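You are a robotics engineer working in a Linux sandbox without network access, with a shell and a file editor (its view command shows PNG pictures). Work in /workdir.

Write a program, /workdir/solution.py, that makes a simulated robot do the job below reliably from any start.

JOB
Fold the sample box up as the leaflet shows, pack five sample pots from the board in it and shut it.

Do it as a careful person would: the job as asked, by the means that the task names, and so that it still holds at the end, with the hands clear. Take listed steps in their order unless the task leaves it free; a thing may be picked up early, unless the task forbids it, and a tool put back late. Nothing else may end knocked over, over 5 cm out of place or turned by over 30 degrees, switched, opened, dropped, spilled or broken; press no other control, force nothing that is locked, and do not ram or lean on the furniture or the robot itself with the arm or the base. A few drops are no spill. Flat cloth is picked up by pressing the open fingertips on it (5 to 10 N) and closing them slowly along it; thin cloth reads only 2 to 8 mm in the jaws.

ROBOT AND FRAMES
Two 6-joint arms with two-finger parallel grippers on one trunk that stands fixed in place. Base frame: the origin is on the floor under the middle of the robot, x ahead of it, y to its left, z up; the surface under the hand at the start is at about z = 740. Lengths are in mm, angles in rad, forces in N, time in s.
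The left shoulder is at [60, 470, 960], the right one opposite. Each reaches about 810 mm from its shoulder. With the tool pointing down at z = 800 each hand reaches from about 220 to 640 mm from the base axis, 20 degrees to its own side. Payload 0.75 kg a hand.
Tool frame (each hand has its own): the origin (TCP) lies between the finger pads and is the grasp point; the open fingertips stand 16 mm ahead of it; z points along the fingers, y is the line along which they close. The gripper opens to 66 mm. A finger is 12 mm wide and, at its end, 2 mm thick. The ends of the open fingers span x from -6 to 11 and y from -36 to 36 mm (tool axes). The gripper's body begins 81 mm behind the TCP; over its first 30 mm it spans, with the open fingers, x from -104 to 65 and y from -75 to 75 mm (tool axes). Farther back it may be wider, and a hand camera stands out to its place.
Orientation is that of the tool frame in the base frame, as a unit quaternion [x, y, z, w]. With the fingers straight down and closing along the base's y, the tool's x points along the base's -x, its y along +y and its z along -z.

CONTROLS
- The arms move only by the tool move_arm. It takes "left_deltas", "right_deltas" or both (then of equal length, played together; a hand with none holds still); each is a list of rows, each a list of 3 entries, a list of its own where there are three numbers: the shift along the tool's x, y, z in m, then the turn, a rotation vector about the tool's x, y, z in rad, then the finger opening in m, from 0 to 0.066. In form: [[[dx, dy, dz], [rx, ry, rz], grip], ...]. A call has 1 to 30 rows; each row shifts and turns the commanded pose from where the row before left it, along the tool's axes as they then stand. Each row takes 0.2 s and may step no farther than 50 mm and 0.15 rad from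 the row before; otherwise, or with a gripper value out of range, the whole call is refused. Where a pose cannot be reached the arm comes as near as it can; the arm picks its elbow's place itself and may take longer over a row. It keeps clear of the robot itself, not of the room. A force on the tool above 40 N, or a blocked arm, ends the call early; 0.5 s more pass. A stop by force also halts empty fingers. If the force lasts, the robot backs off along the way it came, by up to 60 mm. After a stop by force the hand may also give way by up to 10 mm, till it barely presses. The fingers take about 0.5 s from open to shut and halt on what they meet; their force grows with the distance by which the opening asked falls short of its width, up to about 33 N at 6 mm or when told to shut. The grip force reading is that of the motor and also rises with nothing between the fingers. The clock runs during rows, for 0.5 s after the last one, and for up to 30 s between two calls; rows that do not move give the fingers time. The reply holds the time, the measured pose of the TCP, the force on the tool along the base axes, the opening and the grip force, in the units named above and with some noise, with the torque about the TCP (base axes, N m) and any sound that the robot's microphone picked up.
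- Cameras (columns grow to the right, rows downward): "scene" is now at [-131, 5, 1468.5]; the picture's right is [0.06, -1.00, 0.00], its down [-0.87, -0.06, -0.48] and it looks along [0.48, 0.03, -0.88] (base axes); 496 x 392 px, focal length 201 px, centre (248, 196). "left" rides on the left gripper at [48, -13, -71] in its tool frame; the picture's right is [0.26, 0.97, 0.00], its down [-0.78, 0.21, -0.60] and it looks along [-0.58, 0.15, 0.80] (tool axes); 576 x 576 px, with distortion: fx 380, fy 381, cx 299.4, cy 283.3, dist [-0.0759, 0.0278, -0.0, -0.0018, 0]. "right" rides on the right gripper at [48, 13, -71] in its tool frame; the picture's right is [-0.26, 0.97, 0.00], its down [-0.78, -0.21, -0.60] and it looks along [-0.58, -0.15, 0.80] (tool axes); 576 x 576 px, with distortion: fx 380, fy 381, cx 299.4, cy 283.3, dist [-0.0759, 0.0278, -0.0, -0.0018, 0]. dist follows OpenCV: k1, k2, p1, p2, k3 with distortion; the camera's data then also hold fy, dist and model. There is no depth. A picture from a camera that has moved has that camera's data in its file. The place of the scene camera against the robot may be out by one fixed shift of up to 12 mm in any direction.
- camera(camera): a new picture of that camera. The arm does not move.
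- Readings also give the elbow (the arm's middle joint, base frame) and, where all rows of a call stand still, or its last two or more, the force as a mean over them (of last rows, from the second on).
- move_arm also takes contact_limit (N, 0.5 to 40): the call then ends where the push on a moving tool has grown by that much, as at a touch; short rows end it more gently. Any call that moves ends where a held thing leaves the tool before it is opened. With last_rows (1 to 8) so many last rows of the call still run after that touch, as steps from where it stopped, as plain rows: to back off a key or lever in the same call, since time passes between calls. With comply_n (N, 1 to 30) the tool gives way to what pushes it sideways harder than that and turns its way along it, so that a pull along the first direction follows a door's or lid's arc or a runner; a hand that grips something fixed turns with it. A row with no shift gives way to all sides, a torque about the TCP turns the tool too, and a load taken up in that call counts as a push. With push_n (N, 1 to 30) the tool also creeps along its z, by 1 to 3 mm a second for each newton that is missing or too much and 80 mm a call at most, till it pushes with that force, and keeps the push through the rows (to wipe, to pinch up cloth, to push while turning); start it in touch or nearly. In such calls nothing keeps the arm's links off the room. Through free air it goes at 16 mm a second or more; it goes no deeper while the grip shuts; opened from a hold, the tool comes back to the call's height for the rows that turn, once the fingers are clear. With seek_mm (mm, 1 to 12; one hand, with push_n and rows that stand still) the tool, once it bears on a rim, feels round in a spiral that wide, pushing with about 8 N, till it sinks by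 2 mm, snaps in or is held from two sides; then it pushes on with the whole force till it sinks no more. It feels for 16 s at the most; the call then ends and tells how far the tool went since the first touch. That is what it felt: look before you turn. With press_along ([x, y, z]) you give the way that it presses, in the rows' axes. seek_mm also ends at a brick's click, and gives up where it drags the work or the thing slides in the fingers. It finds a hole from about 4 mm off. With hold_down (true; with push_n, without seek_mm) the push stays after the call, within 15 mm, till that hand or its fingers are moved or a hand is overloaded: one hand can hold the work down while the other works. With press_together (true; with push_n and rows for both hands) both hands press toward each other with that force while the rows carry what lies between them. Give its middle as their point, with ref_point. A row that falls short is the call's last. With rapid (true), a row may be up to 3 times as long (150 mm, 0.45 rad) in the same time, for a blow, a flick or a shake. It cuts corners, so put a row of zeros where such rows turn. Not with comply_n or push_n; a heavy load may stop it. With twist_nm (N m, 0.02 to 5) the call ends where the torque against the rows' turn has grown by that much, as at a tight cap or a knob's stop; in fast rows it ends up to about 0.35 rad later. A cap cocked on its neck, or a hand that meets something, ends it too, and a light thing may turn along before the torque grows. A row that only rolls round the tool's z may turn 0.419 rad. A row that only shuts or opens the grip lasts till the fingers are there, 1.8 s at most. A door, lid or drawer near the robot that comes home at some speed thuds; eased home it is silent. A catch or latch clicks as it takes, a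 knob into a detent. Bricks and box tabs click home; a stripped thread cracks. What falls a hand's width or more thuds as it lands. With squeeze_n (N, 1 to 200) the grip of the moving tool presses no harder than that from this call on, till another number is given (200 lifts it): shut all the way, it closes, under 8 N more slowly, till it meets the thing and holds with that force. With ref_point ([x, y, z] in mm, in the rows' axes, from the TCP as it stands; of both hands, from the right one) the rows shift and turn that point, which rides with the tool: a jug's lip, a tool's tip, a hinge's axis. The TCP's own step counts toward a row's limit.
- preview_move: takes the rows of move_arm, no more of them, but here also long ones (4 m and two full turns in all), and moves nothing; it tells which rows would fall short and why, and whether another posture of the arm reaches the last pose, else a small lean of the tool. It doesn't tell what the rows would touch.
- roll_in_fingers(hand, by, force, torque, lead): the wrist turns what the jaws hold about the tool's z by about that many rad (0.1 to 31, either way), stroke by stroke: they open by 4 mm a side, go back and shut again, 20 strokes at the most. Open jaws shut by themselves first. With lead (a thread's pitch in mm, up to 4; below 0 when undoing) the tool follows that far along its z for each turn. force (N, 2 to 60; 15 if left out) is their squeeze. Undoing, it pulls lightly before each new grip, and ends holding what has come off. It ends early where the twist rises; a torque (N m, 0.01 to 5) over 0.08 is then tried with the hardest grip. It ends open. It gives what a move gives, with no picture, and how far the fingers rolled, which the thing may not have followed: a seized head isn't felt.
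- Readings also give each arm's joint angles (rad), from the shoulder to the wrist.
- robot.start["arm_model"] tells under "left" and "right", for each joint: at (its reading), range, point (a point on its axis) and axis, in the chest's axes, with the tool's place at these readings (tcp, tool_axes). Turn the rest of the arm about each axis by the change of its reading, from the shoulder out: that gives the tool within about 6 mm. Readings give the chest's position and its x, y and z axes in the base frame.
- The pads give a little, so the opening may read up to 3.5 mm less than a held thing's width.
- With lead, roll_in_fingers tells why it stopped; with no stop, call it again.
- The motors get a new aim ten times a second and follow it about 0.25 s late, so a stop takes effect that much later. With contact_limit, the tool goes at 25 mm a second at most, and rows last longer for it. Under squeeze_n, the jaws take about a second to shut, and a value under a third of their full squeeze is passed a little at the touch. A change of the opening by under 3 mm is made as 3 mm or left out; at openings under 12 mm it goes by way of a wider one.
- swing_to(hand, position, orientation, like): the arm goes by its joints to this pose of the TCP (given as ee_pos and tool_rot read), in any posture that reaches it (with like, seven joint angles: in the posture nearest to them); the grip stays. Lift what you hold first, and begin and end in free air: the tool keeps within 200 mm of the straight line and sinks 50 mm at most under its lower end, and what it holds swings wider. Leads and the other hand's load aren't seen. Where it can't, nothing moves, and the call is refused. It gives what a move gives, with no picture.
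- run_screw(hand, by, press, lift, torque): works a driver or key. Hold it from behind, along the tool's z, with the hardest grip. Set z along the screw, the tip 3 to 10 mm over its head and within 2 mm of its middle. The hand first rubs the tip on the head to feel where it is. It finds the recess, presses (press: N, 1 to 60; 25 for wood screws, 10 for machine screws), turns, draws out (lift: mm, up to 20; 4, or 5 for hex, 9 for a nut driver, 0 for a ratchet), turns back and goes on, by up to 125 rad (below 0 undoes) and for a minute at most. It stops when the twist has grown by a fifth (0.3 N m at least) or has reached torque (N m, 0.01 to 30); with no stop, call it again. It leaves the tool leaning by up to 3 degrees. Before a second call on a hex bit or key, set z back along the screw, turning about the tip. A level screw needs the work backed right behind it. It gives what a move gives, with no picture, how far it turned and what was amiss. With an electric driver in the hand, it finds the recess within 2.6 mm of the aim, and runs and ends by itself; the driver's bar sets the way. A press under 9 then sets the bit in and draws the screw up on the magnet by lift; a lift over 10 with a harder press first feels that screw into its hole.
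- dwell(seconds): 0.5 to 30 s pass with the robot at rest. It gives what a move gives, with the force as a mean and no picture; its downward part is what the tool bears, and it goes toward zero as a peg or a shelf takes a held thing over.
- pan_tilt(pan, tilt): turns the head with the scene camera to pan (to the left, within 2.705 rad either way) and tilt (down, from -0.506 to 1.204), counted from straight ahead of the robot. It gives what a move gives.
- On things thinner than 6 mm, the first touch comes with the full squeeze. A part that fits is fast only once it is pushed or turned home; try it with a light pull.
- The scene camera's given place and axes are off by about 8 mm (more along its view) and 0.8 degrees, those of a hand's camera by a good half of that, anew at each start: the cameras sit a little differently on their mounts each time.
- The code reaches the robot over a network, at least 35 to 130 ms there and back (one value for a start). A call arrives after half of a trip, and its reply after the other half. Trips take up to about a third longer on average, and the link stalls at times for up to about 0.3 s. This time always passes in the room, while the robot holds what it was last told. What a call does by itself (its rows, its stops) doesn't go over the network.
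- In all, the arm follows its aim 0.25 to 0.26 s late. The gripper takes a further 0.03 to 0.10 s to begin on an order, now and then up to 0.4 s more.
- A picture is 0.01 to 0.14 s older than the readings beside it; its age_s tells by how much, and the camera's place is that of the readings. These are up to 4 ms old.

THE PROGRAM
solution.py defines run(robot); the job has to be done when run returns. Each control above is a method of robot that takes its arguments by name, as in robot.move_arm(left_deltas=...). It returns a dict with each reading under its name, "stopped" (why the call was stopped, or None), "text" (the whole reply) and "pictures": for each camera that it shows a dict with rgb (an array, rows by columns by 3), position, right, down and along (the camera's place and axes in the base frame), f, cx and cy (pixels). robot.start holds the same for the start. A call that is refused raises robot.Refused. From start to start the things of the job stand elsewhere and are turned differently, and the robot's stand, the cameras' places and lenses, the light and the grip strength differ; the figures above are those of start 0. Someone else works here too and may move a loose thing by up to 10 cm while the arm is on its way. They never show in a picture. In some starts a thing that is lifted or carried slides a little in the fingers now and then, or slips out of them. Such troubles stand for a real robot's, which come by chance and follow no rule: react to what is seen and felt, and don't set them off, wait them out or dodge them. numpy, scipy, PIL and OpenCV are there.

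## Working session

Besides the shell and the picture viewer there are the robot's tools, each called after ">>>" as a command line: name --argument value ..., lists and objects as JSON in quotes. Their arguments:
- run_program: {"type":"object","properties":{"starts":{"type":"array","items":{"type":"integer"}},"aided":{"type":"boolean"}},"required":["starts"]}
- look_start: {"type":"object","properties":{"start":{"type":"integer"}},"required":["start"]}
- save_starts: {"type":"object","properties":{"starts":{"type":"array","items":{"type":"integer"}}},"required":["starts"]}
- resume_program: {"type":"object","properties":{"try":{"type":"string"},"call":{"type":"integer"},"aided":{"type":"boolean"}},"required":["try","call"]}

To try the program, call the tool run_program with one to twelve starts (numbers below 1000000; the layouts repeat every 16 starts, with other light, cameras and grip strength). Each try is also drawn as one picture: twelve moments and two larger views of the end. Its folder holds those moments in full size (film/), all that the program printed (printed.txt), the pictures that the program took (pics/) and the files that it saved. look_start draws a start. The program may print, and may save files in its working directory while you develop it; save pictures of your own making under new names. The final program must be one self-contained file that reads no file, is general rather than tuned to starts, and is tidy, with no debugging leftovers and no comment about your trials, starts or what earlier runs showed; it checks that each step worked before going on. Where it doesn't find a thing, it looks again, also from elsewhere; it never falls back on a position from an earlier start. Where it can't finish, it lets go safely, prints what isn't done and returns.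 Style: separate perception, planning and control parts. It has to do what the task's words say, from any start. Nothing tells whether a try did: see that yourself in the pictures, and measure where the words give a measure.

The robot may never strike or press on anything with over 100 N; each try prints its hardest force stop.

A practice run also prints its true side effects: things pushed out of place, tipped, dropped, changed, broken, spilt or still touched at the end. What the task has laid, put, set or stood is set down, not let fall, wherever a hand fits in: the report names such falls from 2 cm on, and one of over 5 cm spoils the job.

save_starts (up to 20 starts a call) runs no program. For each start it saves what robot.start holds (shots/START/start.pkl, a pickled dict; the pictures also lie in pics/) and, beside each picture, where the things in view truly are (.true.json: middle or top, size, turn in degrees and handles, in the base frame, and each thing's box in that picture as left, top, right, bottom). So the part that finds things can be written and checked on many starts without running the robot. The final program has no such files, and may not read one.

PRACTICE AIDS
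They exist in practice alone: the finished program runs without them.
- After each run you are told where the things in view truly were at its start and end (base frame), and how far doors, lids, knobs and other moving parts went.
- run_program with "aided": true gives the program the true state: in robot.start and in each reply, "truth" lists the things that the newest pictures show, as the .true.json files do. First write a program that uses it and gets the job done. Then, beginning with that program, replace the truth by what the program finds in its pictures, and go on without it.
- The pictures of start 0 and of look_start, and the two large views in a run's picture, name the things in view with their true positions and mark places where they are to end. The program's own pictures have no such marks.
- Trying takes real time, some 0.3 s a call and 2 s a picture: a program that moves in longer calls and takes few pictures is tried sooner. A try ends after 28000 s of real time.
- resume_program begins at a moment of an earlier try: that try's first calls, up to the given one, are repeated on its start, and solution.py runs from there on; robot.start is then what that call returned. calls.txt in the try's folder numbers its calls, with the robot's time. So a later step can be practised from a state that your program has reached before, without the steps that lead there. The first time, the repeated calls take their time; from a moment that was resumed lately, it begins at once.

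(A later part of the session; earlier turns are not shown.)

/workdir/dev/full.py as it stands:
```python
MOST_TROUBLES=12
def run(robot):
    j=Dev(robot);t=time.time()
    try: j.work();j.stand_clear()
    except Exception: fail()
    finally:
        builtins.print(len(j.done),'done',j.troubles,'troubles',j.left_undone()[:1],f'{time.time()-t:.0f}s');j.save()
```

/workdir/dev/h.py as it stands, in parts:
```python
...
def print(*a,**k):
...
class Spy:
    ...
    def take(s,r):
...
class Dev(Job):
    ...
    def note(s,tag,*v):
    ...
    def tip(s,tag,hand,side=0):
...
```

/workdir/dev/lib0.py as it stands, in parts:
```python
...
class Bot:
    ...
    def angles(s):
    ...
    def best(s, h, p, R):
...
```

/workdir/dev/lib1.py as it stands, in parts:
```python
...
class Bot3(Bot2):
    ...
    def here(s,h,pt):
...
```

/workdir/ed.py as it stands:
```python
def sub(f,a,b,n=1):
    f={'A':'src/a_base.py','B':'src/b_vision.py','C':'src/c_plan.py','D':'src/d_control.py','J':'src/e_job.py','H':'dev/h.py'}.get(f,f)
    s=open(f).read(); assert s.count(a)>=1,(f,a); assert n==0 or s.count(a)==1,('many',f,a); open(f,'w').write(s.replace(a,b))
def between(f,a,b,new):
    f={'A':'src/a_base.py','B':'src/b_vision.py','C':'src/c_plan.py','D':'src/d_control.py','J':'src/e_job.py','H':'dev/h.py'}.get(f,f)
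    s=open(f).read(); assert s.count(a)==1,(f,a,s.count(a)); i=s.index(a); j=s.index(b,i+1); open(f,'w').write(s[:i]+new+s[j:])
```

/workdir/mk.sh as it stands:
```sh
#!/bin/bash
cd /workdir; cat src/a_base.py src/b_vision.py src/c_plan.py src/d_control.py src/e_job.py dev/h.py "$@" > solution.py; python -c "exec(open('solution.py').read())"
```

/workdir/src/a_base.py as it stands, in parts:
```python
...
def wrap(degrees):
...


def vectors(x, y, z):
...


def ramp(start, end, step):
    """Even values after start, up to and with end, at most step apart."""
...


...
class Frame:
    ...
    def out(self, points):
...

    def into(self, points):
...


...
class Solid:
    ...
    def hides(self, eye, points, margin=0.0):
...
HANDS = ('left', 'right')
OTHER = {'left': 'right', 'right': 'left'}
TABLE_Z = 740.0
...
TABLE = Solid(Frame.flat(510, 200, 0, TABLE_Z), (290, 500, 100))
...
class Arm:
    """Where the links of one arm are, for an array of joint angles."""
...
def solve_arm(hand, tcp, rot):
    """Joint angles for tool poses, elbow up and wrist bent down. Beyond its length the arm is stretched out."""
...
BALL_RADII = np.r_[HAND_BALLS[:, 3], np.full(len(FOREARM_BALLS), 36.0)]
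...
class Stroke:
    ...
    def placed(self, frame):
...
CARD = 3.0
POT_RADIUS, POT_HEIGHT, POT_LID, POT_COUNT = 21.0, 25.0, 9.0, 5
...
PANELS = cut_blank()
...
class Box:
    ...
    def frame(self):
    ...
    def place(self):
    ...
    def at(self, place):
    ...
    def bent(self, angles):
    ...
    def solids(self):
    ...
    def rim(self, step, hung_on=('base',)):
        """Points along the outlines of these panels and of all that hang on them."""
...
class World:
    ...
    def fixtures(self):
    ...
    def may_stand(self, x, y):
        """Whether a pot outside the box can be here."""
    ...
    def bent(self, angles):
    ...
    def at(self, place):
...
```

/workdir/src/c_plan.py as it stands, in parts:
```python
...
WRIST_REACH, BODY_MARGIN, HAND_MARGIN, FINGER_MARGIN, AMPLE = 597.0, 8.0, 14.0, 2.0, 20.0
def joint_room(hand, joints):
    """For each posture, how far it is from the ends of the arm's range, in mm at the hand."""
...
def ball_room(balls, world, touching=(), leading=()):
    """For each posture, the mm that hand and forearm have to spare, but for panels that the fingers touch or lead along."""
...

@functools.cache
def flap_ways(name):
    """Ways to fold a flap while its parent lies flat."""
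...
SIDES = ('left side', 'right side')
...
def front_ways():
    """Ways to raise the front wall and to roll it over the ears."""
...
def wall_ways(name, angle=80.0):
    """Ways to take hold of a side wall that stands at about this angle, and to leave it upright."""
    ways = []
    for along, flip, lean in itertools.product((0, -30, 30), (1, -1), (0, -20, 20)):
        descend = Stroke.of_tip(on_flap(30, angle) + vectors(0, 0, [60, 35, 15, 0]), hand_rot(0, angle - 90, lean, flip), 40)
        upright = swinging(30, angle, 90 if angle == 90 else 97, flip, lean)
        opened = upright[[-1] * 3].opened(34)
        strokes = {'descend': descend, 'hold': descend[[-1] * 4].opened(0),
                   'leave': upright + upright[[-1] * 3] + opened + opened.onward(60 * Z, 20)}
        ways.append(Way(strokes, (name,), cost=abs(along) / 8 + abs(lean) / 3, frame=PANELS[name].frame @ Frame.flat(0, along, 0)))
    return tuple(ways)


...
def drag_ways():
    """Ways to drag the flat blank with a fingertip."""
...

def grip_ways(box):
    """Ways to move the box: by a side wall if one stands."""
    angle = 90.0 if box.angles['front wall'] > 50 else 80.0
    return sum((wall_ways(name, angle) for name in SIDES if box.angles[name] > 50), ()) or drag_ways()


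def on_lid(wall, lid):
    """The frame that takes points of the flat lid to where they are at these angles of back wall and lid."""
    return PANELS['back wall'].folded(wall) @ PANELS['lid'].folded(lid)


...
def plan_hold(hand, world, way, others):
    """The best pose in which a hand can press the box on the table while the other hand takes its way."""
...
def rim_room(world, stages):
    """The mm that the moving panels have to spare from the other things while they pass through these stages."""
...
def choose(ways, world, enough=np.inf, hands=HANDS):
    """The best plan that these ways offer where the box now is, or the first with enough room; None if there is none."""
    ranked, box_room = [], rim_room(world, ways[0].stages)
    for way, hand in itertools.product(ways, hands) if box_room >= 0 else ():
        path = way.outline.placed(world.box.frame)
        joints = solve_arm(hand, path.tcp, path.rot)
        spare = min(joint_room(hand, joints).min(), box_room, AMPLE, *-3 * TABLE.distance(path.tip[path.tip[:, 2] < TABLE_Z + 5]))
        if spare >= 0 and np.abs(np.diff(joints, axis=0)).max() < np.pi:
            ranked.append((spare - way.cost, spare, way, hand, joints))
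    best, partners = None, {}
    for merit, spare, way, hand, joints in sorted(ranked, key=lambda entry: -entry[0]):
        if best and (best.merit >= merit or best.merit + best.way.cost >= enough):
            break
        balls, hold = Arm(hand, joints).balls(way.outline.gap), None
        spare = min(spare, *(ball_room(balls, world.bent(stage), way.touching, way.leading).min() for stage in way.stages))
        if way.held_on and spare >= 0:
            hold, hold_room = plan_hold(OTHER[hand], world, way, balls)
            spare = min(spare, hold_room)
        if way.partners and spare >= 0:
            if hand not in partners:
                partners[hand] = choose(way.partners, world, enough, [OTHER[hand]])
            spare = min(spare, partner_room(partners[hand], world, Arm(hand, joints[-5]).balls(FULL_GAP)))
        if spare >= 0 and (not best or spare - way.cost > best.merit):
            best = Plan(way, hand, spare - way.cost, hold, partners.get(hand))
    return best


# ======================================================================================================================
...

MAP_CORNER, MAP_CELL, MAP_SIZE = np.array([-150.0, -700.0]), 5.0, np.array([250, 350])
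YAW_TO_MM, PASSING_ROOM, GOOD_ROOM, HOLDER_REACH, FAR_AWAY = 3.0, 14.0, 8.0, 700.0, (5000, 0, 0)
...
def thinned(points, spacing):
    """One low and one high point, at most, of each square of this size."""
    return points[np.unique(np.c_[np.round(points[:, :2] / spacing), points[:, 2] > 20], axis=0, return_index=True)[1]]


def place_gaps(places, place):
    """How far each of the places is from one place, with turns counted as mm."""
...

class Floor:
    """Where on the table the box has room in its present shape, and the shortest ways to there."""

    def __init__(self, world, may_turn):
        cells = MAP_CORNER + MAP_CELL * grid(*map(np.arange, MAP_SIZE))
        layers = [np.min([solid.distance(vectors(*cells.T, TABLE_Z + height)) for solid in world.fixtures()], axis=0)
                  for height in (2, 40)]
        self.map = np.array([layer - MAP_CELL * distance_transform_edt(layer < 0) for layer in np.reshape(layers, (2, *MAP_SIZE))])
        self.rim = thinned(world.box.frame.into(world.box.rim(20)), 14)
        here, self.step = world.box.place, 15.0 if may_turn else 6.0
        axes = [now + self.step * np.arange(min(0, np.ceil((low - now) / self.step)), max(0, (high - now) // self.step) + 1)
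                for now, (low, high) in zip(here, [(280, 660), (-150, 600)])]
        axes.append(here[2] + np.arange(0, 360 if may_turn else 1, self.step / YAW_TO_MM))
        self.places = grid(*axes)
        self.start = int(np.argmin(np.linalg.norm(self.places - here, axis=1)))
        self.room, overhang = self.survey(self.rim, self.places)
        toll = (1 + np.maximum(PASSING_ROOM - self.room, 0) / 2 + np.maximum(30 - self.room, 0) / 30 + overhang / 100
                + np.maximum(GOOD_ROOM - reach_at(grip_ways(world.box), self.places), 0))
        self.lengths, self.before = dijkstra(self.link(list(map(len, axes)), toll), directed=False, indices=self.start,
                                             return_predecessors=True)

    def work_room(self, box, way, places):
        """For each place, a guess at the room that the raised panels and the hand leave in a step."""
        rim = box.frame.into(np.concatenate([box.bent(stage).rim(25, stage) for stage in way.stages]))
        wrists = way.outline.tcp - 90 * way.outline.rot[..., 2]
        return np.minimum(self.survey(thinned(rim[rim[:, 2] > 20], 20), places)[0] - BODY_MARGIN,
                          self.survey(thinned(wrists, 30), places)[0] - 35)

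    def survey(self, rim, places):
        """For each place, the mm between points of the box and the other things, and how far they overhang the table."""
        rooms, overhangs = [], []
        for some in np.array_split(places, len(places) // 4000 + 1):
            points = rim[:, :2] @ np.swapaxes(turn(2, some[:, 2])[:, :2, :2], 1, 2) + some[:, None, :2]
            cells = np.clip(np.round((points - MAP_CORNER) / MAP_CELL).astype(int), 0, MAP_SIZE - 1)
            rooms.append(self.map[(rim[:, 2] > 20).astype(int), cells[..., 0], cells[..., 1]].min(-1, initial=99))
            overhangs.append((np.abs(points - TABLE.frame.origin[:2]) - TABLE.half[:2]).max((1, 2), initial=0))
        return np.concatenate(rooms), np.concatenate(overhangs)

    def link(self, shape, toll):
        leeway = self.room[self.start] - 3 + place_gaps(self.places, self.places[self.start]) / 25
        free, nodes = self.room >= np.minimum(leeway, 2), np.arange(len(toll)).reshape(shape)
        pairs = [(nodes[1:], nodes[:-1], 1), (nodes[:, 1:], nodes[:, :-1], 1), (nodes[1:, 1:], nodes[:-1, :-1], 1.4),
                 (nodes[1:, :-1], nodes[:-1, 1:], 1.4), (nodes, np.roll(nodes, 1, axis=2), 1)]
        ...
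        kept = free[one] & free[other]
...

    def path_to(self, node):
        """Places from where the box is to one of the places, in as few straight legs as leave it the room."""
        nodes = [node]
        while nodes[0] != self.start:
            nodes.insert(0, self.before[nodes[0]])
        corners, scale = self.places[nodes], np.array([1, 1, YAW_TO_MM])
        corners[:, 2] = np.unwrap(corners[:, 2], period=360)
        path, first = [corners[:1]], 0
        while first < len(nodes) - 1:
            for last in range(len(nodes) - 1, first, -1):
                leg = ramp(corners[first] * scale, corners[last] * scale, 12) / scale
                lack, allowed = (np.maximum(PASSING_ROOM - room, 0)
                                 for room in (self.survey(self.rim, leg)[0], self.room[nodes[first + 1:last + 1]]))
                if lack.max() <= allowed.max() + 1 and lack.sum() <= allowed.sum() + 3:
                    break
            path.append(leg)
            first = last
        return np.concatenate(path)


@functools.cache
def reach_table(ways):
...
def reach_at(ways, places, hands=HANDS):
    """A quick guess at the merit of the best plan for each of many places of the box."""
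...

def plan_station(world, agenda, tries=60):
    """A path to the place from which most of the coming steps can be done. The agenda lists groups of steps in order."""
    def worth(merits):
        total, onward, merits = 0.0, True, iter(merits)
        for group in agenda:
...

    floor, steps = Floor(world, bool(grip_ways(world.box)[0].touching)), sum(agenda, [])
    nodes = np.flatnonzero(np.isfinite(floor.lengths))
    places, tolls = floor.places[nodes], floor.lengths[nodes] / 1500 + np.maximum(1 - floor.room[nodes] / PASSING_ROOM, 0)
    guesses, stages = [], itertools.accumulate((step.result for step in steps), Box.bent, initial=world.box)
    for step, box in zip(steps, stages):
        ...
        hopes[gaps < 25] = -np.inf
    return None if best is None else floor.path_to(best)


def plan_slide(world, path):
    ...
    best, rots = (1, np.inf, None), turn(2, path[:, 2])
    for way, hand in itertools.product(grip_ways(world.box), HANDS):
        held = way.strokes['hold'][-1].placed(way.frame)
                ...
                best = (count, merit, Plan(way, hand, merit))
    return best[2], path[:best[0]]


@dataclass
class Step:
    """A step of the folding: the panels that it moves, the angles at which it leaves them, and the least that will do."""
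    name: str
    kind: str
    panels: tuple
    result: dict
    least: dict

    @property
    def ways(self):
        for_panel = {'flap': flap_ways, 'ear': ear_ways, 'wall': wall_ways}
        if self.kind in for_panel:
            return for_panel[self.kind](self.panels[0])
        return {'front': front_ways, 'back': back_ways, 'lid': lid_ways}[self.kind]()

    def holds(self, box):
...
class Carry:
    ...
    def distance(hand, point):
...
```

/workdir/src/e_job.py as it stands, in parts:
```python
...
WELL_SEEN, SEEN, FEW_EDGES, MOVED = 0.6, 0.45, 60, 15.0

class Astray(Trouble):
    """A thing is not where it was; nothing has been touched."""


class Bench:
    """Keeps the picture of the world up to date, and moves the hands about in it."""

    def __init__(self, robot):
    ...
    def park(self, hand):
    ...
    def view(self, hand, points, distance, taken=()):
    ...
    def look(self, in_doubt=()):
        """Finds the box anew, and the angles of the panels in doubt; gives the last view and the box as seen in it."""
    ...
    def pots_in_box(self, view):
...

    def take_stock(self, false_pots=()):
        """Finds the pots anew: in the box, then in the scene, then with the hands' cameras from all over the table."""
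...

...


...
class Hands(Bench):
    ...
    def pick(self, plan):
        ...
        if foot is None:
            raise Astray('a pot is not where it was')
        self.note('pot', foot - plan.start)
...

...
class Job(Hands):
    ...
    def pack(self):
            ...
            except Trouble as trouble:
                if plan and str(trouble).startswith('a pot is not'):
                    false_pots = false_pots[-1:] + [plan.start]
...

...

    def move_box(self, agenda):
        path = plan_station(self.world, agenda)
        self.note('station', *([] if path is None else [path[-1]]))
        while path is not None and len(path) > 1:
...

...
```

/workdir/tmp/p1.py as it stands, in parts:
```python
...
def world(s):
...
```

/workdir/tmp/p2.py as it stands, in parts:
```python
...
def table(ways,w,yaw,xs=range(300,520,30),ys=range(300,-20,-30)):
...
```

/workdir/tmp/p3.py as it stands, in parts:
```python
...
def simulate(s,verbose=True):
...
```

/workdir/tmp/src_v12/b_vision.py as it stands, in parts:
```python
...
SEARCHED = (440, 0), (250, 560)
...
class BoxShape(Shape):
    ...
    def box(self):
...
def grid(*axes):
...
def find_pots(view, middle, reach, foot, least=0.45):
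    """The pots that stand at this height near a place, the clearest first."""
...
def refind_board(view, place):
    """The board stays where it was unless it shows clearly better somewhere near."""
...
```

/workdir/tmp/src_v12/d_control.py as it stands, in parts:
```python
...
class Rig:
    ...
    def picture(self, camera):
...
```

```bash
cd /workdir && cat > tmp/e.py <<'E'
from ed import *
between('J', "    def take_stock(", "\n\n# ====", '''    def loose_pots(self, view, middle, reach):
        """The pots outside the box that the view shows near a place, but for those that the box itself would hide."""
        feet = [self.world.foot(x, y) for x, y, _ in find_pots(view, middle, reach, CARD * 2, 0.5) if self.world.may_stand(x, y)]
        return [foot for foot in feet
                if not any(solid.hides(view.frame().origin, foot + POT_HEIGHT * Z) for solid in self.world.box.solids().values())]

    def watch_board(self):
        """Finds the loose pots and their board anew, if the scene shows that they have moved."""
        for hand in HANDS:
            self.park(hand)
        scene, known = self.rig.picture('scene'), self.world.pots
        pots = self.loose_pots(scene, *SEARCHED)[:len(known)]
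        if known and len(pots) == len(known) and cdist(pots, known).min(1).max() > MOVED / 2:
            self.world.board = refind_board(scene, self.world.board)
            self.world.pots = [self.world.foot(x, y) for x, y, _ in pots]
            self.note('BOARD', self.world.board, cdist(pots, known).min(1))

    def take_stock(self, false_pots=()):
        """Finds the pots anew: in the box, then in the scene, then with the hands' cameras from all over the table."""
        def add(view, middle, reach):
            for foot in self.loose_pots(view, middle, reach):
                if (len(self.world.pots) + len(self.world.packed) < POT_COUNT
                        and all(np.linalg.norm(foot - other) > POT_RADIUS for other in [*self.world.pots, *false_pots])):
                    self.world.pots.append(foot)

        packed = self.pots_in_box(self.look()[0])
        self.world = replace(self.world, pots=[], packed=packed)
        for hand in HANDS:
            self.park(hand)
        scene = self.rig.picture('scene')
        self.world.board = refind_board(scene, self.world.board)
        add(scene, *SEARCHED)
        for x, y in [self.world.board[:2], self.world.box.place[:2], *grid((330, 560), (-200, 50, 300, 520))]:
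            if len(self.world.pots) + len(self.world.packed) >= POT_COUNT:
                break
            hand = 'left' if y > 0 else 'right'
            self.park(OTHER[hand])
            add(self.view(hand, vectors(*(grid((-90, 90), (-90, 90)) + (x, y)).T, TABLE_Z), 350), (x, y), (190, 190))
        self.note('stock', len(self.world.pots), len(self.world.packed))
''')
sub('J', '''    def move_box(self, agenda):
''', '''    def move_box(self, agenda):
        self.watch_board()
''')
sub('J', '''class Astray(Trouble):
    """A thing is not where it was; nothing has been touched."""
''', '''class Astray(Trouble):
    """A thing is not where it was; nothing has been touched."""


class NoPot(Astray):
    """There is no pot where one was seen."""
''')
sub('J', "raise Astray('a pot is not where it was')", "raise NoPot('a pot is not where it was')")
sub('J', "if plan and str(trouble).startswith('a pot is not'):", "if isinstance(trouble, NoPot):")
E
python -c "exec(open('tmp/e.py').read())" && ./mk.sh dev/full.py && (python tmp/p3.py "range(0,8)" > tmp/p3a.txt 2>&1 & python tmp/p3.py "range(8,16)" > tmp/p3b.txt 2>&1; wait); cat tmp/p3a.txt tmp/p3b.txt
```

```text
0 ->(295,260,-19)l RSl17 ->(400,155,46)l LSl20 RBEl20 LFEl20 RFEl20 LBEl14 LSUl20 RSUl20 ->(325,215,161)l FWl12 ->(520,35,31)l LLWl17 RLWl17 LFl17 ->(430,65,-4)r BWl8 Ll14 12s
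1 ->(363,214,-98)l LSl20 RSl17 RBEl20 LBEl20 LFEl9 ->(423,184,-133)l RFEl20 LSUl20 RSUl20 ->(333,214,147)l FWl7 ->(603,94,67)ll RLWl18 LLWl17 LFl17 ->(348,94,-43)l BWl18 ->(348,94,2)l Ll16 13s
2 LSl20 ->(355,114,26)lrr RSl10 RBEl20 LFEl20 RFEl17 ->(355,99,121)l LBEl20 RSUl20 LSUr13 ->(551,-25,46)rX STUCK 14s
3 LSl16 RSl10 RBEl20 LBEl20 ->(431,166,-138)l RFEl20 LFEl20 LSUl20 RSUl20 ->(461,106,-133)l FWl-4 ->(626,241,87)l RLWl20 LLWl17 LFl17 ->(326,151,-18)l BWl9 ->(326,136,7)l Ll10 14s
4 ->(284,176,-4)l RSl20 ->(404,176,61)l LSl20 RFEl20 RBEl20 LFEl20 LBEl19 LSUl20 RSUl20 ->(374,191,146)l FWl9 LLWr12 ->(314,146,-9)l LFl20 RLWl9 BWl10 Ll15 9s
5 RSl20 ->(376,251,82)l LSl20 RFEl20 RBEl20 LFEl20 LBEl9 LSUl20 RSUl20 ->(331,191,117)l FWl-1 ->(635,176,78)lX RLWl20 LLWl17 LFl17 ->(635,176,78)X STUCK 12s
6 ->(400,340,-65)l LSl18 RSl14 RFEl20 RBEl20 LBEl20 LFEl11 LSUl20 RSUl20 ->(325,205,145)l FWl7 ->(505,535,140)l LFl20 LLWl17 RLWl11 ->(325,145,5)l BWl20 Ll15 9s
7 LSl20 RSl17 RFEl20 RBEl20 LFEl20 LBEl20 LSUl20 RSUl20 ->(344,217,134)l FWl1 ->(509,442,129)l LLWl17 LFl14 RLWl14 ->(389,142,-21)l BWl9 Ll11 9s
8 ->(288,245,-63)l RSl14 ->(438,215,-118)l LSl15 RFEl20 RBEl20 LFEl20 LBEl20 LSUl20 RSUl20 ->(318,230,167)l FWl2 ->(588,80,67)ll RLWl20 LLWl17 LFl13 ->(378,110,-33)l BWl9 Ll15 12s
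9 ->(308,274,-68)l RSl17 ->(428,184,-133)l LSl20 RFEl20 RBEl20 LFEl20 LBEl13 LSUl20 RSUl20 ->(338,214,132)l FWl0 ->(533,289,57)l RLWl20 LLWl16 LFl14 ->(338,139,-33)l BWl13 Ll15 12s
10 ->(290,85,-29)l RSr10 ->(395,160,61)l LSl17 RFEl20 RBEl20 LFEl20 LBEl10 LSUl20 RSUl20 ->(320,220,166)l FWl7 ->(530,40,36)l LLWl19 LFl17 ->(380,250,21)l RLWl17 ->(350,130,-34)l BWl12 Ll20 13s
11 ->(381,128,-80)l LSl19 ->(411,158,-135)l RSl20 RFEl20 RBEl18 LBEl11 ->(486,113,-145)l LFEl10 RSUl20 LSUl13 ->(456,113,-140)l FWl2 ->(576,173,99)llX RLWl18 ->(306,383,179)lll LLWl20 LFl17 ->(306,158,-1)ll BWl12 Ll13 19s
12 LSl20 ->(471,294,-137)l RSl20 RFEl20 RBEl20 LFEl20 LBEl20 LSUl20 RSUl20 ->(321,219,153)l FWl7 ->(516,294,48)l RLWl17 LFl17 LLWl14 ->(351,129,-32)l BWl10 Ll20 11s
13 ->(358,256,-96)l RSl20 ->(569,241,110)llX STUCK 3s
14 LSl17 ->(398,170,-113)l RSl17 RBEl20 LFEl20 LBEl20 RFEl17 LSUl20 RSUl20 ->(323,230,142)l FWl1 ->(563,50,37)l LLWl20 LFl17 ->(428,215,37)ll RLWl16 BWl8 ->(323,140,7)l Ll11 12s
15 LSl10 ->(381,261,-86)l RSl18 RFEl20 RBEl20 LBEl20 LFEl9 LSUl20 RSUl20 ->(336,216,154)l FWl8 ->(636,261,54)l LLWl20 RLWl20 LFl17 ->(381,111,-36)l BWl11 Ll20 11s
```

```bash
cd /workdir && cat tmp/p1.py | head -20; cat > tmp/p4.py <<'E'
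exec(open('tmp/p3.py').read().split("if __name__")[0])
_ps=plan_slide
def plan_slide(w,path):
    p,part=_ps(w,path)
    if not p:
        print(' X at',path[0],'to',path[-1],'reach',reach_at(grip_ways(w.box),path[:12]).round())
        print('   ',[(q.hand,round(q.merit)) if (q:=choose(grip_ways(w.box),w.at(x))) else None for x in path[:6]],{k:v for k,v in w.box.angles.items() if v})
    return p,part
for s in (2,5,13,11): simulate(s)
E
python tmp/p4.py
```

```text
import sys,time,pickle,glob,os;sys.path.insert(0,".")
exec("".join(open(f).read() for f in sorted(glob.glob("src/*.py"))+["dev/h.py"]));LOUD=True
np.set_printoptions(precision=1,suppress=True,linewidth=220)
LAY={0:((409,206,-19),(406,-205,165),(708,427,-76)),1:((315,136,-98),(330,-199,145),(676,545,-96)),2:((295,114,-119),(416,-249,178),(566,495,-96)),3:((341,211,-88),(363,-107,33),(662,630,-77)),4:((350,170,-4),(315,-234,143),(640,505,-81)),5:((301,221,27),(315,-125,27),(699,527,-90)),6:((370,232,-65),(452,-57,191),(797,637,-88)),7:((404,277,-96),(434,-72,242),(731,660,-104)),8:((294,197,-63),(433,-136,-59),(639,567,-77)),9:((344,172,-68),(388,-141,200),(719,583,-94)),10:((326,103,-29),(395,-186,-57),(667,433,-78)),11:((327,128,-80),(329,-161,64),(562,531,-85)),12:((336,204,-102),(472,-112,147),(714,558,-84)),13:((304,292,-96),(328,-103,153),(552,618,-98)),14:((338,290,-123),(374,-125,-82),(632,615,-95)),15:((381,261,-51),(479,-145,147),(760,600,-85))}
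def world(s):
    b,bo,lf=LAY[s];F=on_table(bo)
    return World(Box(*b),np.array(bo,float),np.array(lf,float),[F.out([x,y,9]) for x,y in ((-40,-85),(-40,0),(-40,85),(40,43),(40,-43))])
if __name__=='__main__':
  t=time.time();flap_ways('left side');print(time.time()-t)
  for s in LAY:
    w=world(s);t=time.time();o=[]
    for n in ('left side','right side'):
        p=choose(flap_ways(n),w);o.append(p and (p.hand,round(p.merit),p.way.cost))
    print(s,o,round(time.time()-t,2))Traceback (most recent call last):
  File "/workdir/tmp/p4.py", line 1, in <module>
    exec(open('tmp/p3.py').read().split("if __name__")[0])
    ~~~~^^^^^^^^^^^^^^^^^^^^^^^^^^^^^^^^^^^^^^^^^^^^^^^^^^
  File "<string>", line 1
    exec(open('tmp/p1.py').read().split("
                                        ^
SyntaxError: unterminated string literal (detected at line 1)
```

```bash
cd /workdir && sed -i '1s/.*/exec(open("tmp\/p3.py").read().rsplit("if __name__",1)[0])/' tmp/p4.py && python tmp/p4.py
```

```text
 X at [ 551.4  -25.1 -314.2] to [ 355.  204. -524.] reach [ -3. -10. -16. -22. -25. -20. -13. -12. -11.  -9.  -8.  -6.]
    [('right', -3), None, None, None, None, None] {'right side': 85.0, 'right front ear': 85.0, 'right back ear': 85.0, 'left side': 85.0, 'left front ear': 85.0, 'left back ear': 85.0}
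2 LSl20 ->(355,114,26)lrr RSl10 RBEl20 LFEl20 RFEl17 ->(355,99,121)l LBEl20 RSUl20 LSUr13 ->(551,-25,46)rX STUCK 13s
 X at [635.1 176.   77.9] to [646. 176.  77.] reach [29. 28.]
    [('left', -4), None] {'right side': 90.0, 'right front ear': 90.0, 'right back ear': 85.0, 'front wall': 90.0, 'wall top': 90.0, 'inner wall': 90.0, 'left side': 90.0, 'left front ear': 90.0, 'left back ear': 85.0}
 X at [635.1 176.   77.9] to [500.1 -19.  212.9] reach [29. 25. 23. 24. 26. 30. 30. 23. 23. 28. 31. 33.]
    [('left', -4), ('left', 4), ('left', 10), ('left', 13), ('left', 16), ('left', 16)] {'right side': 90.0, 'right front ear': 90.0, 'right back ear': 85.0, 'front wall': 90.0, 'wall top': 90.0, 'inner wall': 90.0, 'right lid wing': 100.0, 'lid flap': 66.0, 'left side': 90.0, 'left front ear': 90.0, 'left back ear': 85.0, 'left lid wing': 100.0}
5 RSl20 ->(376,251,82)l LSl20 RFEl20 RBEl20 LFEl20 LBEl9 LSUl20 RSUl20 ->(331,191,117)l FWl-1 ->(635,176,78)lX RLWl20 LLWl17 LFl17 ->(635,176,78)X STUCK 11s
 X at [ 568.7  241.  -250. ] to [ 448.  241. -281.] reach [38. 37. 39. 40. 40. 40. 40. 40. 40. 40. 40. 40.]
    [('left', -10), None, None, None, None, None] {'right side': 86.0}
13 ->(358,256,-96)l RSl20 ->(569,241,110)llX STUCK 3s
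 X at [ 576.   173.  -260.6] to [ 576.  173. -280.] reach [40. 39. 38. 33. 25. 24.]
    [('left', 0), ('left', -6), ('left', 4), ('left', 10), ('left', 10), ('left', 11)] {'right side': 90.0, 'right front ear': 90.0, 'right back ear': 85.0, 'front wall': 90.0, 'wall top': 90.0, 'inner wall': 90.0, 'left side': 90.0, 'left front ear': 90.0, 'left back ear': 85.0}
11 ->(381,128,-80)l LSl19 ->(411,158,-135)l RSl20 RFEl20 RBEl18 LBEl11 ->(486,113,-145)l LFEl10 RSUl20 LSUl13 ->(456,113,-140)l FWl2 ->(576,173,99)llX RLWl18 ->(306,383,179)lll LLWl20 LFl17 ->(306,158,-1)ll BWl12 Ll13 19s
```

```bash
cd /workdir && cat > tmp/e.py <<'E'
from ed import *
between('C', "def grip_ways(box):", "def on_lid(", '''def grip_ways(box):
    """Sets of ways to move the box: one for each side wall that stands, or else the ways to drag it."""
    angle = 90.0 if box.angles['front wall'] > 50 else 80.0
    return [wall_ways(name, angle) for name in SIDES if box.angles[name] > 50] or [drag_ways()]


''')
sub('C', "itertools.product((0, -30, 30), (1, -1), (0, -20, 20)):", "itertools.product((0, -30, 30), (1, -1), (0, -20, 20, -34, 34)):")
between('C', "class Floor:", "    def work_room(", '''class Floor:
    """Where on the table the box has room in its present shape and can be held, and the shortest ways to there."""

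    def __init__(self, world):
        cells = MAP_CORNER + MAP_CELL * grid(*map(np.arange, MAP_SIZE))
        layers = [np.min([solid.distance(vectors(*cells.T, TABLE_Z + height)) for solid in world.fixtures()], axis=0)
                  for height in MAP_HEIGHTS]
        self.map = np.array([layer - MAP_CELL * distance_transform_edt(layer < 0) for layer in np.reshape(layers, (-1, *MAP_SIZE))])
        self.rim = thinned(world.box.frame.into(world.box.rim(20)), 14)
        may_turn = bool(grip_ways(world.box)[0][0].touching)
        here, self.step = world.box.place, 15.0 if may_turn else 6.0
        axes = [now + self.step * np.arange(min(0, np.ceil((low - now) / self.step)), max(0, (high - now) // self.step) + 1)
                for now, (low, high) in zip(here, [(280, 660), (-150, 600)])]
        axes.append(here[2] + np.arange(0, 360 if may_turn else 1, self.step / YAW_TO_MM))
        self.places, self.shape = grid(*axes), list(map(len, axes))
        self.start = int(np.argmin(np.linalg.norm(self.places - here, axis=1)))
        self.room, overhang = self.survey(self.rim, self.places)
        self.grip = np.max([self.grip_room(ways) for ways in grip_ways(world.box)], axis=0)
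        self.toll = (1 + np.maximum(PASSING_ROOM - self.room, 0) / 2 + np.maximum(30 - self.room, 0) / 30 + overhang / 100
                     + np.maximum(GOOD_ROOM - self.grip, 0))
        self.explore()

    def grip_room(self, ways):
        """For each place, a guess at the room for a hand that holds the box in one of these ways."""
        body = ways[0].outline.tip[-1] * (1, 1, 0) + vectors(*grid((-60, 0, 60), (-45, 45)).T, MAP_HEIGHTS[2])
        return np.minimum(reach_at(ways, self.places), self.survey(body, self.places)[0] - 20)

''')
sub('C', '''        return np.minimum(self.survey(thinned(rim[rim[:, 2] > 20], 20), places)[0] - BODY_MARGIN,
                          self.survey(thinned(wrists, 30), places)[0] - 35)
''', '''        return np.minimum(self.survey(thinned(rim[rim[:, 2] > 20], 20), places)[0] - BODY_MARGIN,
                          self.survey(thinned(wrists, 30), places)[0] - 35)
''')
sub('C', '''    return points[np.unique(np.c_[np.round(points[:, :2] / spacing), points[:, 2] > 20], axis=0, return_index=True)[1]]
''', '''    points = vectors(*points[:, :2].T, np.take(MAP_HEIGHTS, points[:, 2] > 20))
    return points[np.unique(np.round(points / spacing), axis=0, return_index=True)[1]]
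''')
sub('C', "self.map[(rim[:, 2] > 20).astype(int), cells", "self.map[np.searchsorted(MAP_HEIGHTS, rim[:, 2]), cells")
sub('C', "MAP_CORNER, MAP_CELL, MAP_SIZE = np.array([-150.0, -700.0]), 5.0, np.array([250, 350])", "MAP_CORNER, MAP_CELL, MAP_SIZE, MAP_HEIGHTS = np.array([-150.0, -700.0]), 5.0, np.array([250, 350]), (2, 40, 130)")
between('C', "    def link(self", "    def path_to(", '''    def explore(self):
        """Finds the ways. Where the box has too little room now, it may go only where it gets more."""
        leeway = place_gaps(self.places, self.places[self.start]) / 25 - 3
        free = np.all([room >= np.minimum(room[self.start] + leeway, 2) for room in (self.room, self.grip)], axis=0)
        nodes = np.arange(len(free)).reshape(self.shape)
        pairs = [(nodes[1:], nodes[:-1], 1), (nodes[:, 1:], nodes[:, :-1], 1), (nodes[1:, 1:], nodes[:-1, :-1], 1.4),
                 (nodes[1:, :-1], nodes[:-1, 1:], 1.4), (nodes, np.roll(nodes, 1, axis=2), 1)]
        one, other, length = (np.concatenate([np.broadcast_to(pair[i], pair[0].shape).ravel() for pair in pairs]) for i in range(3))
        kept, tolls = free[one] & free[other], self.step * length * (self.toll[one] + self.toll[other]) / 2
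        links = coo_matrix((tolls[kept], (one[kept], other[kept])), (len(free),) * 2)
        self.lengths, self.before = dijkstra(links, directed=False, indices=self.start, return_predecessors=True)

    def shun(self, place):
        self.toll += 40 * np.exp(-(place_gaps(self.places, place) / 40) ** 2)
        self.explore()

''')
between('C', "    def path_to(", "@functools.cache\ndef reach_table", '''    def path_to(self, node):
        """Places from where the box is to one of the places, in as few straight legs as cost no more than that way."""
        nodes = [node]
        while nodes[0] != self.start:
            nodes.insert(0, self.before[nodes[0]])
        corners, scale = self.places[nodes], np.array([1, 1, YAW_TO_MM])
        corners[:, 2] = np.unwrap(corners[:, 2], period=360)
        path, first, tolls = [corners[:1]], 0, self.toll.reshape(self.shape)
        while first < len(nodes) - 1:
            for last in range(len(nodes) - 1, first, -1):
                leg = ramp(corners[first] * scale, corners[last] * scale, 12) / scale
                passed = map_coordinates(tolls, ((leg - self.places[0]) * scale / self.step).T, order=1, mode='grid-wrap')
                allowed = self.toll[nodes[first + 1:last + 1]]
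                if passed.max() <= allowed.max() + 0.5 and (passed - 1).sum() <= (allowed - 1).sum() + 2:
                    break
            path.append(leg)
            first = last
        return np.concatenate(path)


''')
sub('C', '''def plan_station(world, agenda, tries=60):
    """A path to the place from which most of the coming steps can be done. The agenda lists groups of steps in order."""
''', '''def best_station(floor, world, agenda, tries=60):
    """The place of the floor from which most of the coming steps can be done. The agenda lists groups of steps in order."""
''')
sub('C', '''    floor, steps = Floor(world, bool(grip_ways(world.box)[0].touching)), sum(agenda, [])
    nodes = np.flatnonzero(np.isfinite(floor.lengths))
    places, tolls = floor.places[nodes], floor.lengths[nodes] / 1500 + np.maximum(1 - floor.room[nodes] / PASSING_ROOM, 0)
''', '''    steps, nodes = sum(agenda, []), np.flatnonzero(np.isfinite(floor.lengths))
    places = floor.places[nodes]
    tolls = floor.lengths[nodes] / 1500 + sum(np.maximum(1 - room[nodes] / PASSING_ROOM, 0) for room in (floor.room, floor.grip))
''')
sub('C', '''    return None if best is None else floor.path_to(best)

''', '''    return best

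''')
sub('C', "for way, hand in itertools.product(grip_ways(world.box), HANDS):", "for way, hand in itertools.product(sum(grip_ways(world.box), ()), HANDS):")
sub('C', '''    return best[2], path[:best[0]]

''', '''    return best[2], path[:best[0]]


def plan_station(world, agenda):
    """A path to the best place for the coming steps, along which the box can be held all the way; or None."""
    floor = Floor(world)
    for _ in range(5):
        node = best_station(floor, world, agenda)
        if node is None:
            break
        path = rest = floor.path_to(node)
        while len(rest) > 1 and (count := len(plan_slide(world, rest)[1])) > 1:
            rest = rest[count - 1:]
        if len(rest) == 1:
            return path
        floor.shun(rest[:3][-1])
    return None

''')
E
python -c "exec(open('tmp/e.py').read())" && ./mk.sh dev/full.py && (python tmp/p3.py "range(0,8)" > tmp/p3a.txt 2>&1 & python tmp/p3.py "range(8,16)" > tmp/p3b.txt 2>&1; wait); cat tmp/p3a.txt tmp/p3b.txt
```

```text
0 ->(295,260,-19)l RSl17 ->(400,155,46)l LSl20 RBEl20 LFEl20 RFEl20 LBEl14 LSUl20 RSUl20 ->(325,215,161)l FWl12 ->(520,35,31)l LLWl17 RLWl17 LFl17 ->(430,65,-4)r BWl8 Ll14 16s
1 ->(363,214,-98)l LSl20 RSl17 RBEl20 LBEl20 LFEl9 ->(423,184,-133)l RFEl20 LSUl20 RSUl20 ->(333,214,147)l FWl7 ->(618,94,67)l LLWl17 LFl15 RLWl14 ->(348,94,-43)l BWl18 ->(348,94,2)l Ll16 18s
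2 LSl20 ->(355,114,26)lrr RSl10 RBEl20 LFEl20 RFEl17 ->(355,99,121)l LBEl20 RSUl20 LSUr13 NOSTATION front wall 14s
3 LSl16 RSl10 RBEl20 LBEl20 ->(431,166,-138)l RFEl20 LFEl20 LSUl20 RSUl20 ->(461,106,-133)l FWl-4 ->(611,271,92)l RLWl20 LLWl19 LFl16 ->(416,106,-38)l BWl10 ->(356,136,-18)l Ll11 16s
4 ->(284,176,-4)l RSl20 ->(404,176,61)l LSl20 RFEl20 RBEl20 LFEl20 LBEl19 LSUl20 RSUl20 ->(374,191,146)l FWl9 LLWr12 ->(314,146,-9)l LFl20 RLWl9 BWl10 Ll15 11s
5 RSl20 ->(376,251,82)l LSl20 RFEl20 RBEl20 LFEl20 LBEl9 LSUl20 RSUl20 ->(331,191,117)l FWl-1 ->(646,191,82)l RLWl20 LFl17 LLWl12 ->(511,-19,-148)lll BWr9 Lr14 16s
6 ->(400,340,-65)l LSl18 RSl14 RFEl20 RBEl20 LBEl20 LFEl11 LSUl20 RSUl20 ->(325,205,145)l FWl7 ->(505,535,140)l LFl20 LLWl17 RLWl11 ->(325,145,5)l BWl20 Ll15 11s
7 LSl20 RSl17 RFEl20 RBEl20 LFEl20 LBEl20 LSUl20 RSUl20 ->(344,217,134)l FWl1 ->(509,442,129)l LLWl17 LFl14 RLWl14 ->(389,142,-21)l BWl9 Ll11 11s
8 ->(288,245,-63)l RSl14 ->(438,215,-118)l LSl15 RFEl20 RBEl20 LFEl20 LBEl20 LSUl20 RSUl20 ->(318,230,167)l FWl2 ->(588,80,67)l RLWl20 LLWl17 LFl13 ->(378,110,-33)l BWl9 Ll15 15s
9 ->(308,274,-68)l RSl17 ->(428,184,-133)l LSl20 RFEl20 RBEl20 LFEl20 LBEl13 LSUl20 RSUl20 ->(338,214,132)l FWl0 ->(533,289,57)l RLWl20 LLWl16 LFl14 ->(338,139,-33)l BWl13 Ll15 15s
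10 ->(290,85,-29)l RSr10 ->(395,160,61)l LSl17 RFEl20 RBEl20 LFEl20 LBEl10 LSUl20 RSUl20 ->(320,220,166)l FWl7 ->(530,40,36)ll LLWl19 LFl17 ->(380,250,21)l RLWl17 ->(350,130,-34)l BWl12 Ll20 17s
11 ->(381,128,-80)l LSl19 ->(411,173,-140)lll RSl20 RFEl20 RBEl20 LBEl19 ->(486,113,-145)l LFEl10 RSUl20 LSUl13 ->(456,113,-140)l FWl2 ->(321,413,-175)l LLWl17 LFl17 ->(471,98,90)ll RLWl17 ->(306,158,-5)l BWl10 ->(321,128,-5)l Ll12 23s
12 LSl20 ->(471,294,-137)l RSl20 RFEl20 RBEl20 LFEl20 LBEl20 LSUl20 RSUl20 ->(321,219,153)l FWl7 ->(516,294,48)l RLWl17 LFl17 LLWl14 ->(351,129,-32)l BWl10 Ll20 14s
13 ->(358,256,-96)l RSl20 ->(358,226,-86)l LSl17 RBEl20 LBEl17 RFEl9 ->(463,136,-111)l LFEl20 LSUl20 RSUl16 ->(313,181,124)llll FWl-5 ->(583,271,94)l LLWl20 RLWl14 ->(328,136,4)ll LFl17 BWl20 ->(328,136,4) Ll7 30s
14 LSl17 ->(398,170,-113)l RSl17 RBEl20 LFEl20 LBEl20 RFEl17 LSUl20 RSUl20 ->(323,230,142)l FWl1 ->(563,50,37)l LLWl20 LFl17 ->(428,215,37)l RLWl16 BWl8 ->(323,140,7)l Ll11 14s
15 LSl10 ->(381,261,-86)l RSl18 RFEl20 RBEl20 LBEl20 LFEl9 LSUl20 RSUl20 ->(336,216,154)l FWl8 ->(636,261,54)l LLWl20 RLWl20 LFl17 ->(381,111,-36)l BWl11 Ll20 13s
```

```bash
cd /workdir && cat > tmp/p5.py <<'E'
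exec(open("tmp/p3.py").read().rsplit("if __name__",1)[0])
s=int(sys.argv[1]);w=world(s)
ang={n:85. for n in PANELS if 'ear' in n or 'side' in n}
w=w.bent(ang).at(eval(sys.argv[2]))
fl=Floor(w);ways=front_ways()
g=reach_at(ways,fl.places);wr=fl.work_room(w.box,ways[0],fl.places)
ok=np.flatnonzero((g>0)&(fl.room>0))
print(len(ok),'reachable',np.isfinite(fl.lengths[ok]).sum(),'work',(wr[ok]>0).sum())
ok=ok[np.argsort(-np.minimum(g,fl.room)[ok])];seen=[]
for i in ok:
    p=fl.places[i]
    if seen and place_gaps(np.array(seen),p).min()<40: continue
    seen.append(p);pl=choose(ways,w.at(p))
    print(np.r_[p[:2],wrap(p[2])].round(),'guess',round(g[i]),'work',round(wr[i]),'room',round(fl.room[i]),'grip',round(fl.grip[i]),'len',fl.lengths[i].round(),'->',pl and (pl.hand,round(pl.merit),pl.way.cost))
    if len(seen)>30: break
E
python tmp/p5.py 2 "(355,99,121)"
```

```text
2363 reachable 385 work 542
[400. 114. -94.] guess 40 work -83 room 42 grip 35 len inf -> None
[385.  69. -89.] guess 40 work -98 room 40 grip 40 len inf -> None
[ 400.   84. -104.] guess 37 work -73 room 37 grip 40 len inf -> None
[ 415.  129. -119.] guess 36 work -28 room 44 grip 35 len inf -> None
[ 430.  114. -104.] guess 33 work -33 room 60 grip 26 len inf -> None
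[385.  54. -74.] guess 36 work -88 room 31 grip 40 len inf -> None
[ 385.  159. -114.] guess 34 work -78 room 30 grip 40 len inf -> None
[ 340.  204. -159.] guess 36 work 4 room 30 grip 19 len inf -> None
[325. 129. -99.] guess 38 work -153 room 30 grip 39 len inf -> None
[ 355.   99. -104.] guess 39 work -118 room 30 grip 40 len inf -> None
[355.  24. -74.] guess 33 work -118 room 30 grip 40 len inf -> None
[355.  24. -89.] guess 30 work -128 room 30 grip 40 len inf -> None
[325.  84. -94.] guess 40 work -158 room 30 grip 39 len inf -> None
[ 325.  159. -109.] guess 35 work -143 room 30 grip 40 len inf -> None
[295.  24. -84.] guess 40 work -183 room 30 grip 40 len inf -> None
[340. 114. 136.] guess 40 work -15 room 30 grip 26 len 176.0 -> None
[310.  54. -74.] guess 40 work -163 room 30 grip 40 len inf -> None
[295. 114. -89.] guess 40 work -188 room 30 grip 35 len inf -> None
[340.  69. 131.] guess 34 work 16 room 30 grip 28 len 167.0 -> None
[370. 144. -99.] guess 34 work -108 room 30 grip 40 len inf -> None
[295.  54. -94.] guess 40 work -188 room 30 grip 40 len inf -> None
[ 355.  129. -114.] guess 30 work -108 room 30 grip 40 len inf -> None
[430.  84. -84.] guess 30 work -43 room 31 grip 40 len inf -> None
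[ 355.  189. -114.] guess 27 work -108 room 30 grip 40 len inf -> None
[325.  39. 121.] guess 28 work 19 room 27 grip 39 len 191.0 -> None
[325.  99. 121.] guess 28 work 19 room 27 grip 26 len 84.0 -> None
[ 325.  219. -174.] guess 27 work 19 room 27 grip 15 len inf -> ('left', 1, 0.0)
[355. 114. -89.] guess 40 work -128 room 26 grip 38 len inf -> None
[295. 159. -99.] guess 37 work -183 room 25 grip 39 len inf -> None
[385.  39. -99.] guess 25 work -93 room 26 grip 40 len inf -> None
[325.   9. -64.] guess 24 work -128 room 27 grip 40 len inf -> None
```

```bash
cd /workdir && cat > tmp/p6.py <<'E'
exec(open("tmp/p3.py").read().rsplit("if __name__",1)[0])
s=int(sys.argv[1]);w0=world(s).bent({n:85. for n in PANELS if 'ear' in n or 'side' in n})
for p in eval(sys.argv[2]):
    w=w0.at(p);out=[]
    for way in front_ways():
      for hand in HANDS:
        path=way.outline.placed(w.box.frame);j=solve_arm(hand,path.tcp,path.rot);jr=joint_room(hand,j).min()
        if jr<-10: continue
        balls=Arm(hand,j).balls(way.outline.gap)
        br=min(ball_room(balls,w.bent(st),way.touching,way.leading).min() for st in way.stages)
        fx=[round((s.distance(balls)-BALL_RADII).min()) for s in w.fixtures()[:4]]
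        hr=plan_hold(OTHER[hand],w,way,balls)[1]
        out.append((min(jr,br,hr if hr>-99 else -20),hand,way.cost,round(jr),round(br),fx,np.round(hr),round(np.abs(np.diff(j,axis=0)).max(),1),round(-3*TABLE.distance(path.tip[path.tip[:,2]<TABLE_Z+5]).max())))
    print(p,'rim',round(rim_room(w,front_ways()[0].stages)))
    for o in sorted(out,key=lambda o:-o[0])[:3]: print('    ',o[1:])
E
python tmp/p6.py 2 "[(325,39,121),(340,69,131),(325,99,121),(340,114,136),(325,150,150)]"; python tmp/p6.py 3 "[(461,106,-133)]";python tmp/p6.py 5 "[(331,191,117)]";python tmp/p6.py 9 "[(338,214,132)]"
```

```text
(325, 39, 121) rim 21
     ('left', 4.0, 12, -12, [108, 155, -4, 85], np.float64(-inf), np.float64(0.8), 291)
     ('left', 2.25, -7, 3, [107, 145, 11, 83], np.float64(-inf), np.float64(0.6), 291)
     ('left', 6.25, -3, 0, [116, 146, 8, 98], np.float64(-inf), np.float64(0.8), 291)
(340, 69, 131) rim 29
     ('left', 2.25, 7, -27, [143, 156, -19, 48], np.float64(0.0), np.float64(0.7), 291)
     ('left', 6.25, 1, -28, [131, 162, -20, 37], np.float64(-inf), np.float64(0.6), 291)
     ('left', 6.25, 33, -36, [128, 174, -28, 39], np.float64(-inf), np.float64(0.8), 291)
(325, 99, 121) rim 21
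     ('left', 0.0, 4, -29, [116, 178, -21, 42], np.float64(-inf), np.float64(0.7), 291)
     ('left', 2.25, 16, -37, [107, 190, -29, 31], np.float64(0.0), np.float64(0.7), 291)
     ('left', 6.25, 31, -43, [99, 210, -35, 23], np.float64(1.0), np.float64(1.0), 291)
(340, 114, 136) rim 27
     ('left', 4.0, 22, -41, [144, 198, -33, 8], np.float64(0.0), np.float64(0.6), 291)
     ('left', 6.25, 7, -44, [157, 187, -36, 14], np.float64(13.0), np.float64(0.6), 291)
     ('left', 6.25, 31, -45, [108, 234, -19, -3], np.float64(10.0), np.float64(0.9), 291)
(325, 150, 150) rim 11
     ('left', 6.25, 2, -17, [78, 276, -9, 15], np.float64(4.0), np.float64(1.3), 291)
     ('left', 4.0, 10, -26, [93, 269, -18, 5], np.float64(5.0), np.float64(1.2), 291)
     ('left', 2.25, 62, -27, [91, 269, -19, 9], np.float64(5.0), np.float64(1.0), 291)
(461, 106, -133) rim 33
     ('left', 6.25, 2, 17, [83, 124, 190, 184], np.float64(8.0), np.float64(2.2), 291)
     ('left', 6.25, -1, 18, [37, 120, 240, 236], np.float64(1.0), np.float64(4.5), 291)
     ('left', 4.0, -10, 2, [10, 83, 294, 289], np.float64(-inf), np.float64(2.4), 291)
(331, 191, 117) rim 31
     ('left', 4.0, 4, 18, [115, 163, 40, 35], np.float64(1.0), np.float64(1.4), 291)
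     ('left', 2.25, 21, 20, [114, 156, 41, 36], np.float64(1.0), np.float64(1.0), 291)
     ('left', 2.25, -1, 20, [130, 145, 33, 33], np.float64(2.0), np.float64(0.9), 291)
(338, 214, 132) rim 26
     ('left', 4.0, 6, 18, [117, 199, 73, 69], np.float64(1.0), np.float64(1.2), 291)
     ('left', 2.25, 55, 20, [118, 191, 77, 70], np.float64(1.0), np.float64(0.9), 291)
     ('left', 6.25, 38, 17, [129, 178, 66, 60], np.float64(1.0), np.float64(0.7), 291)
```

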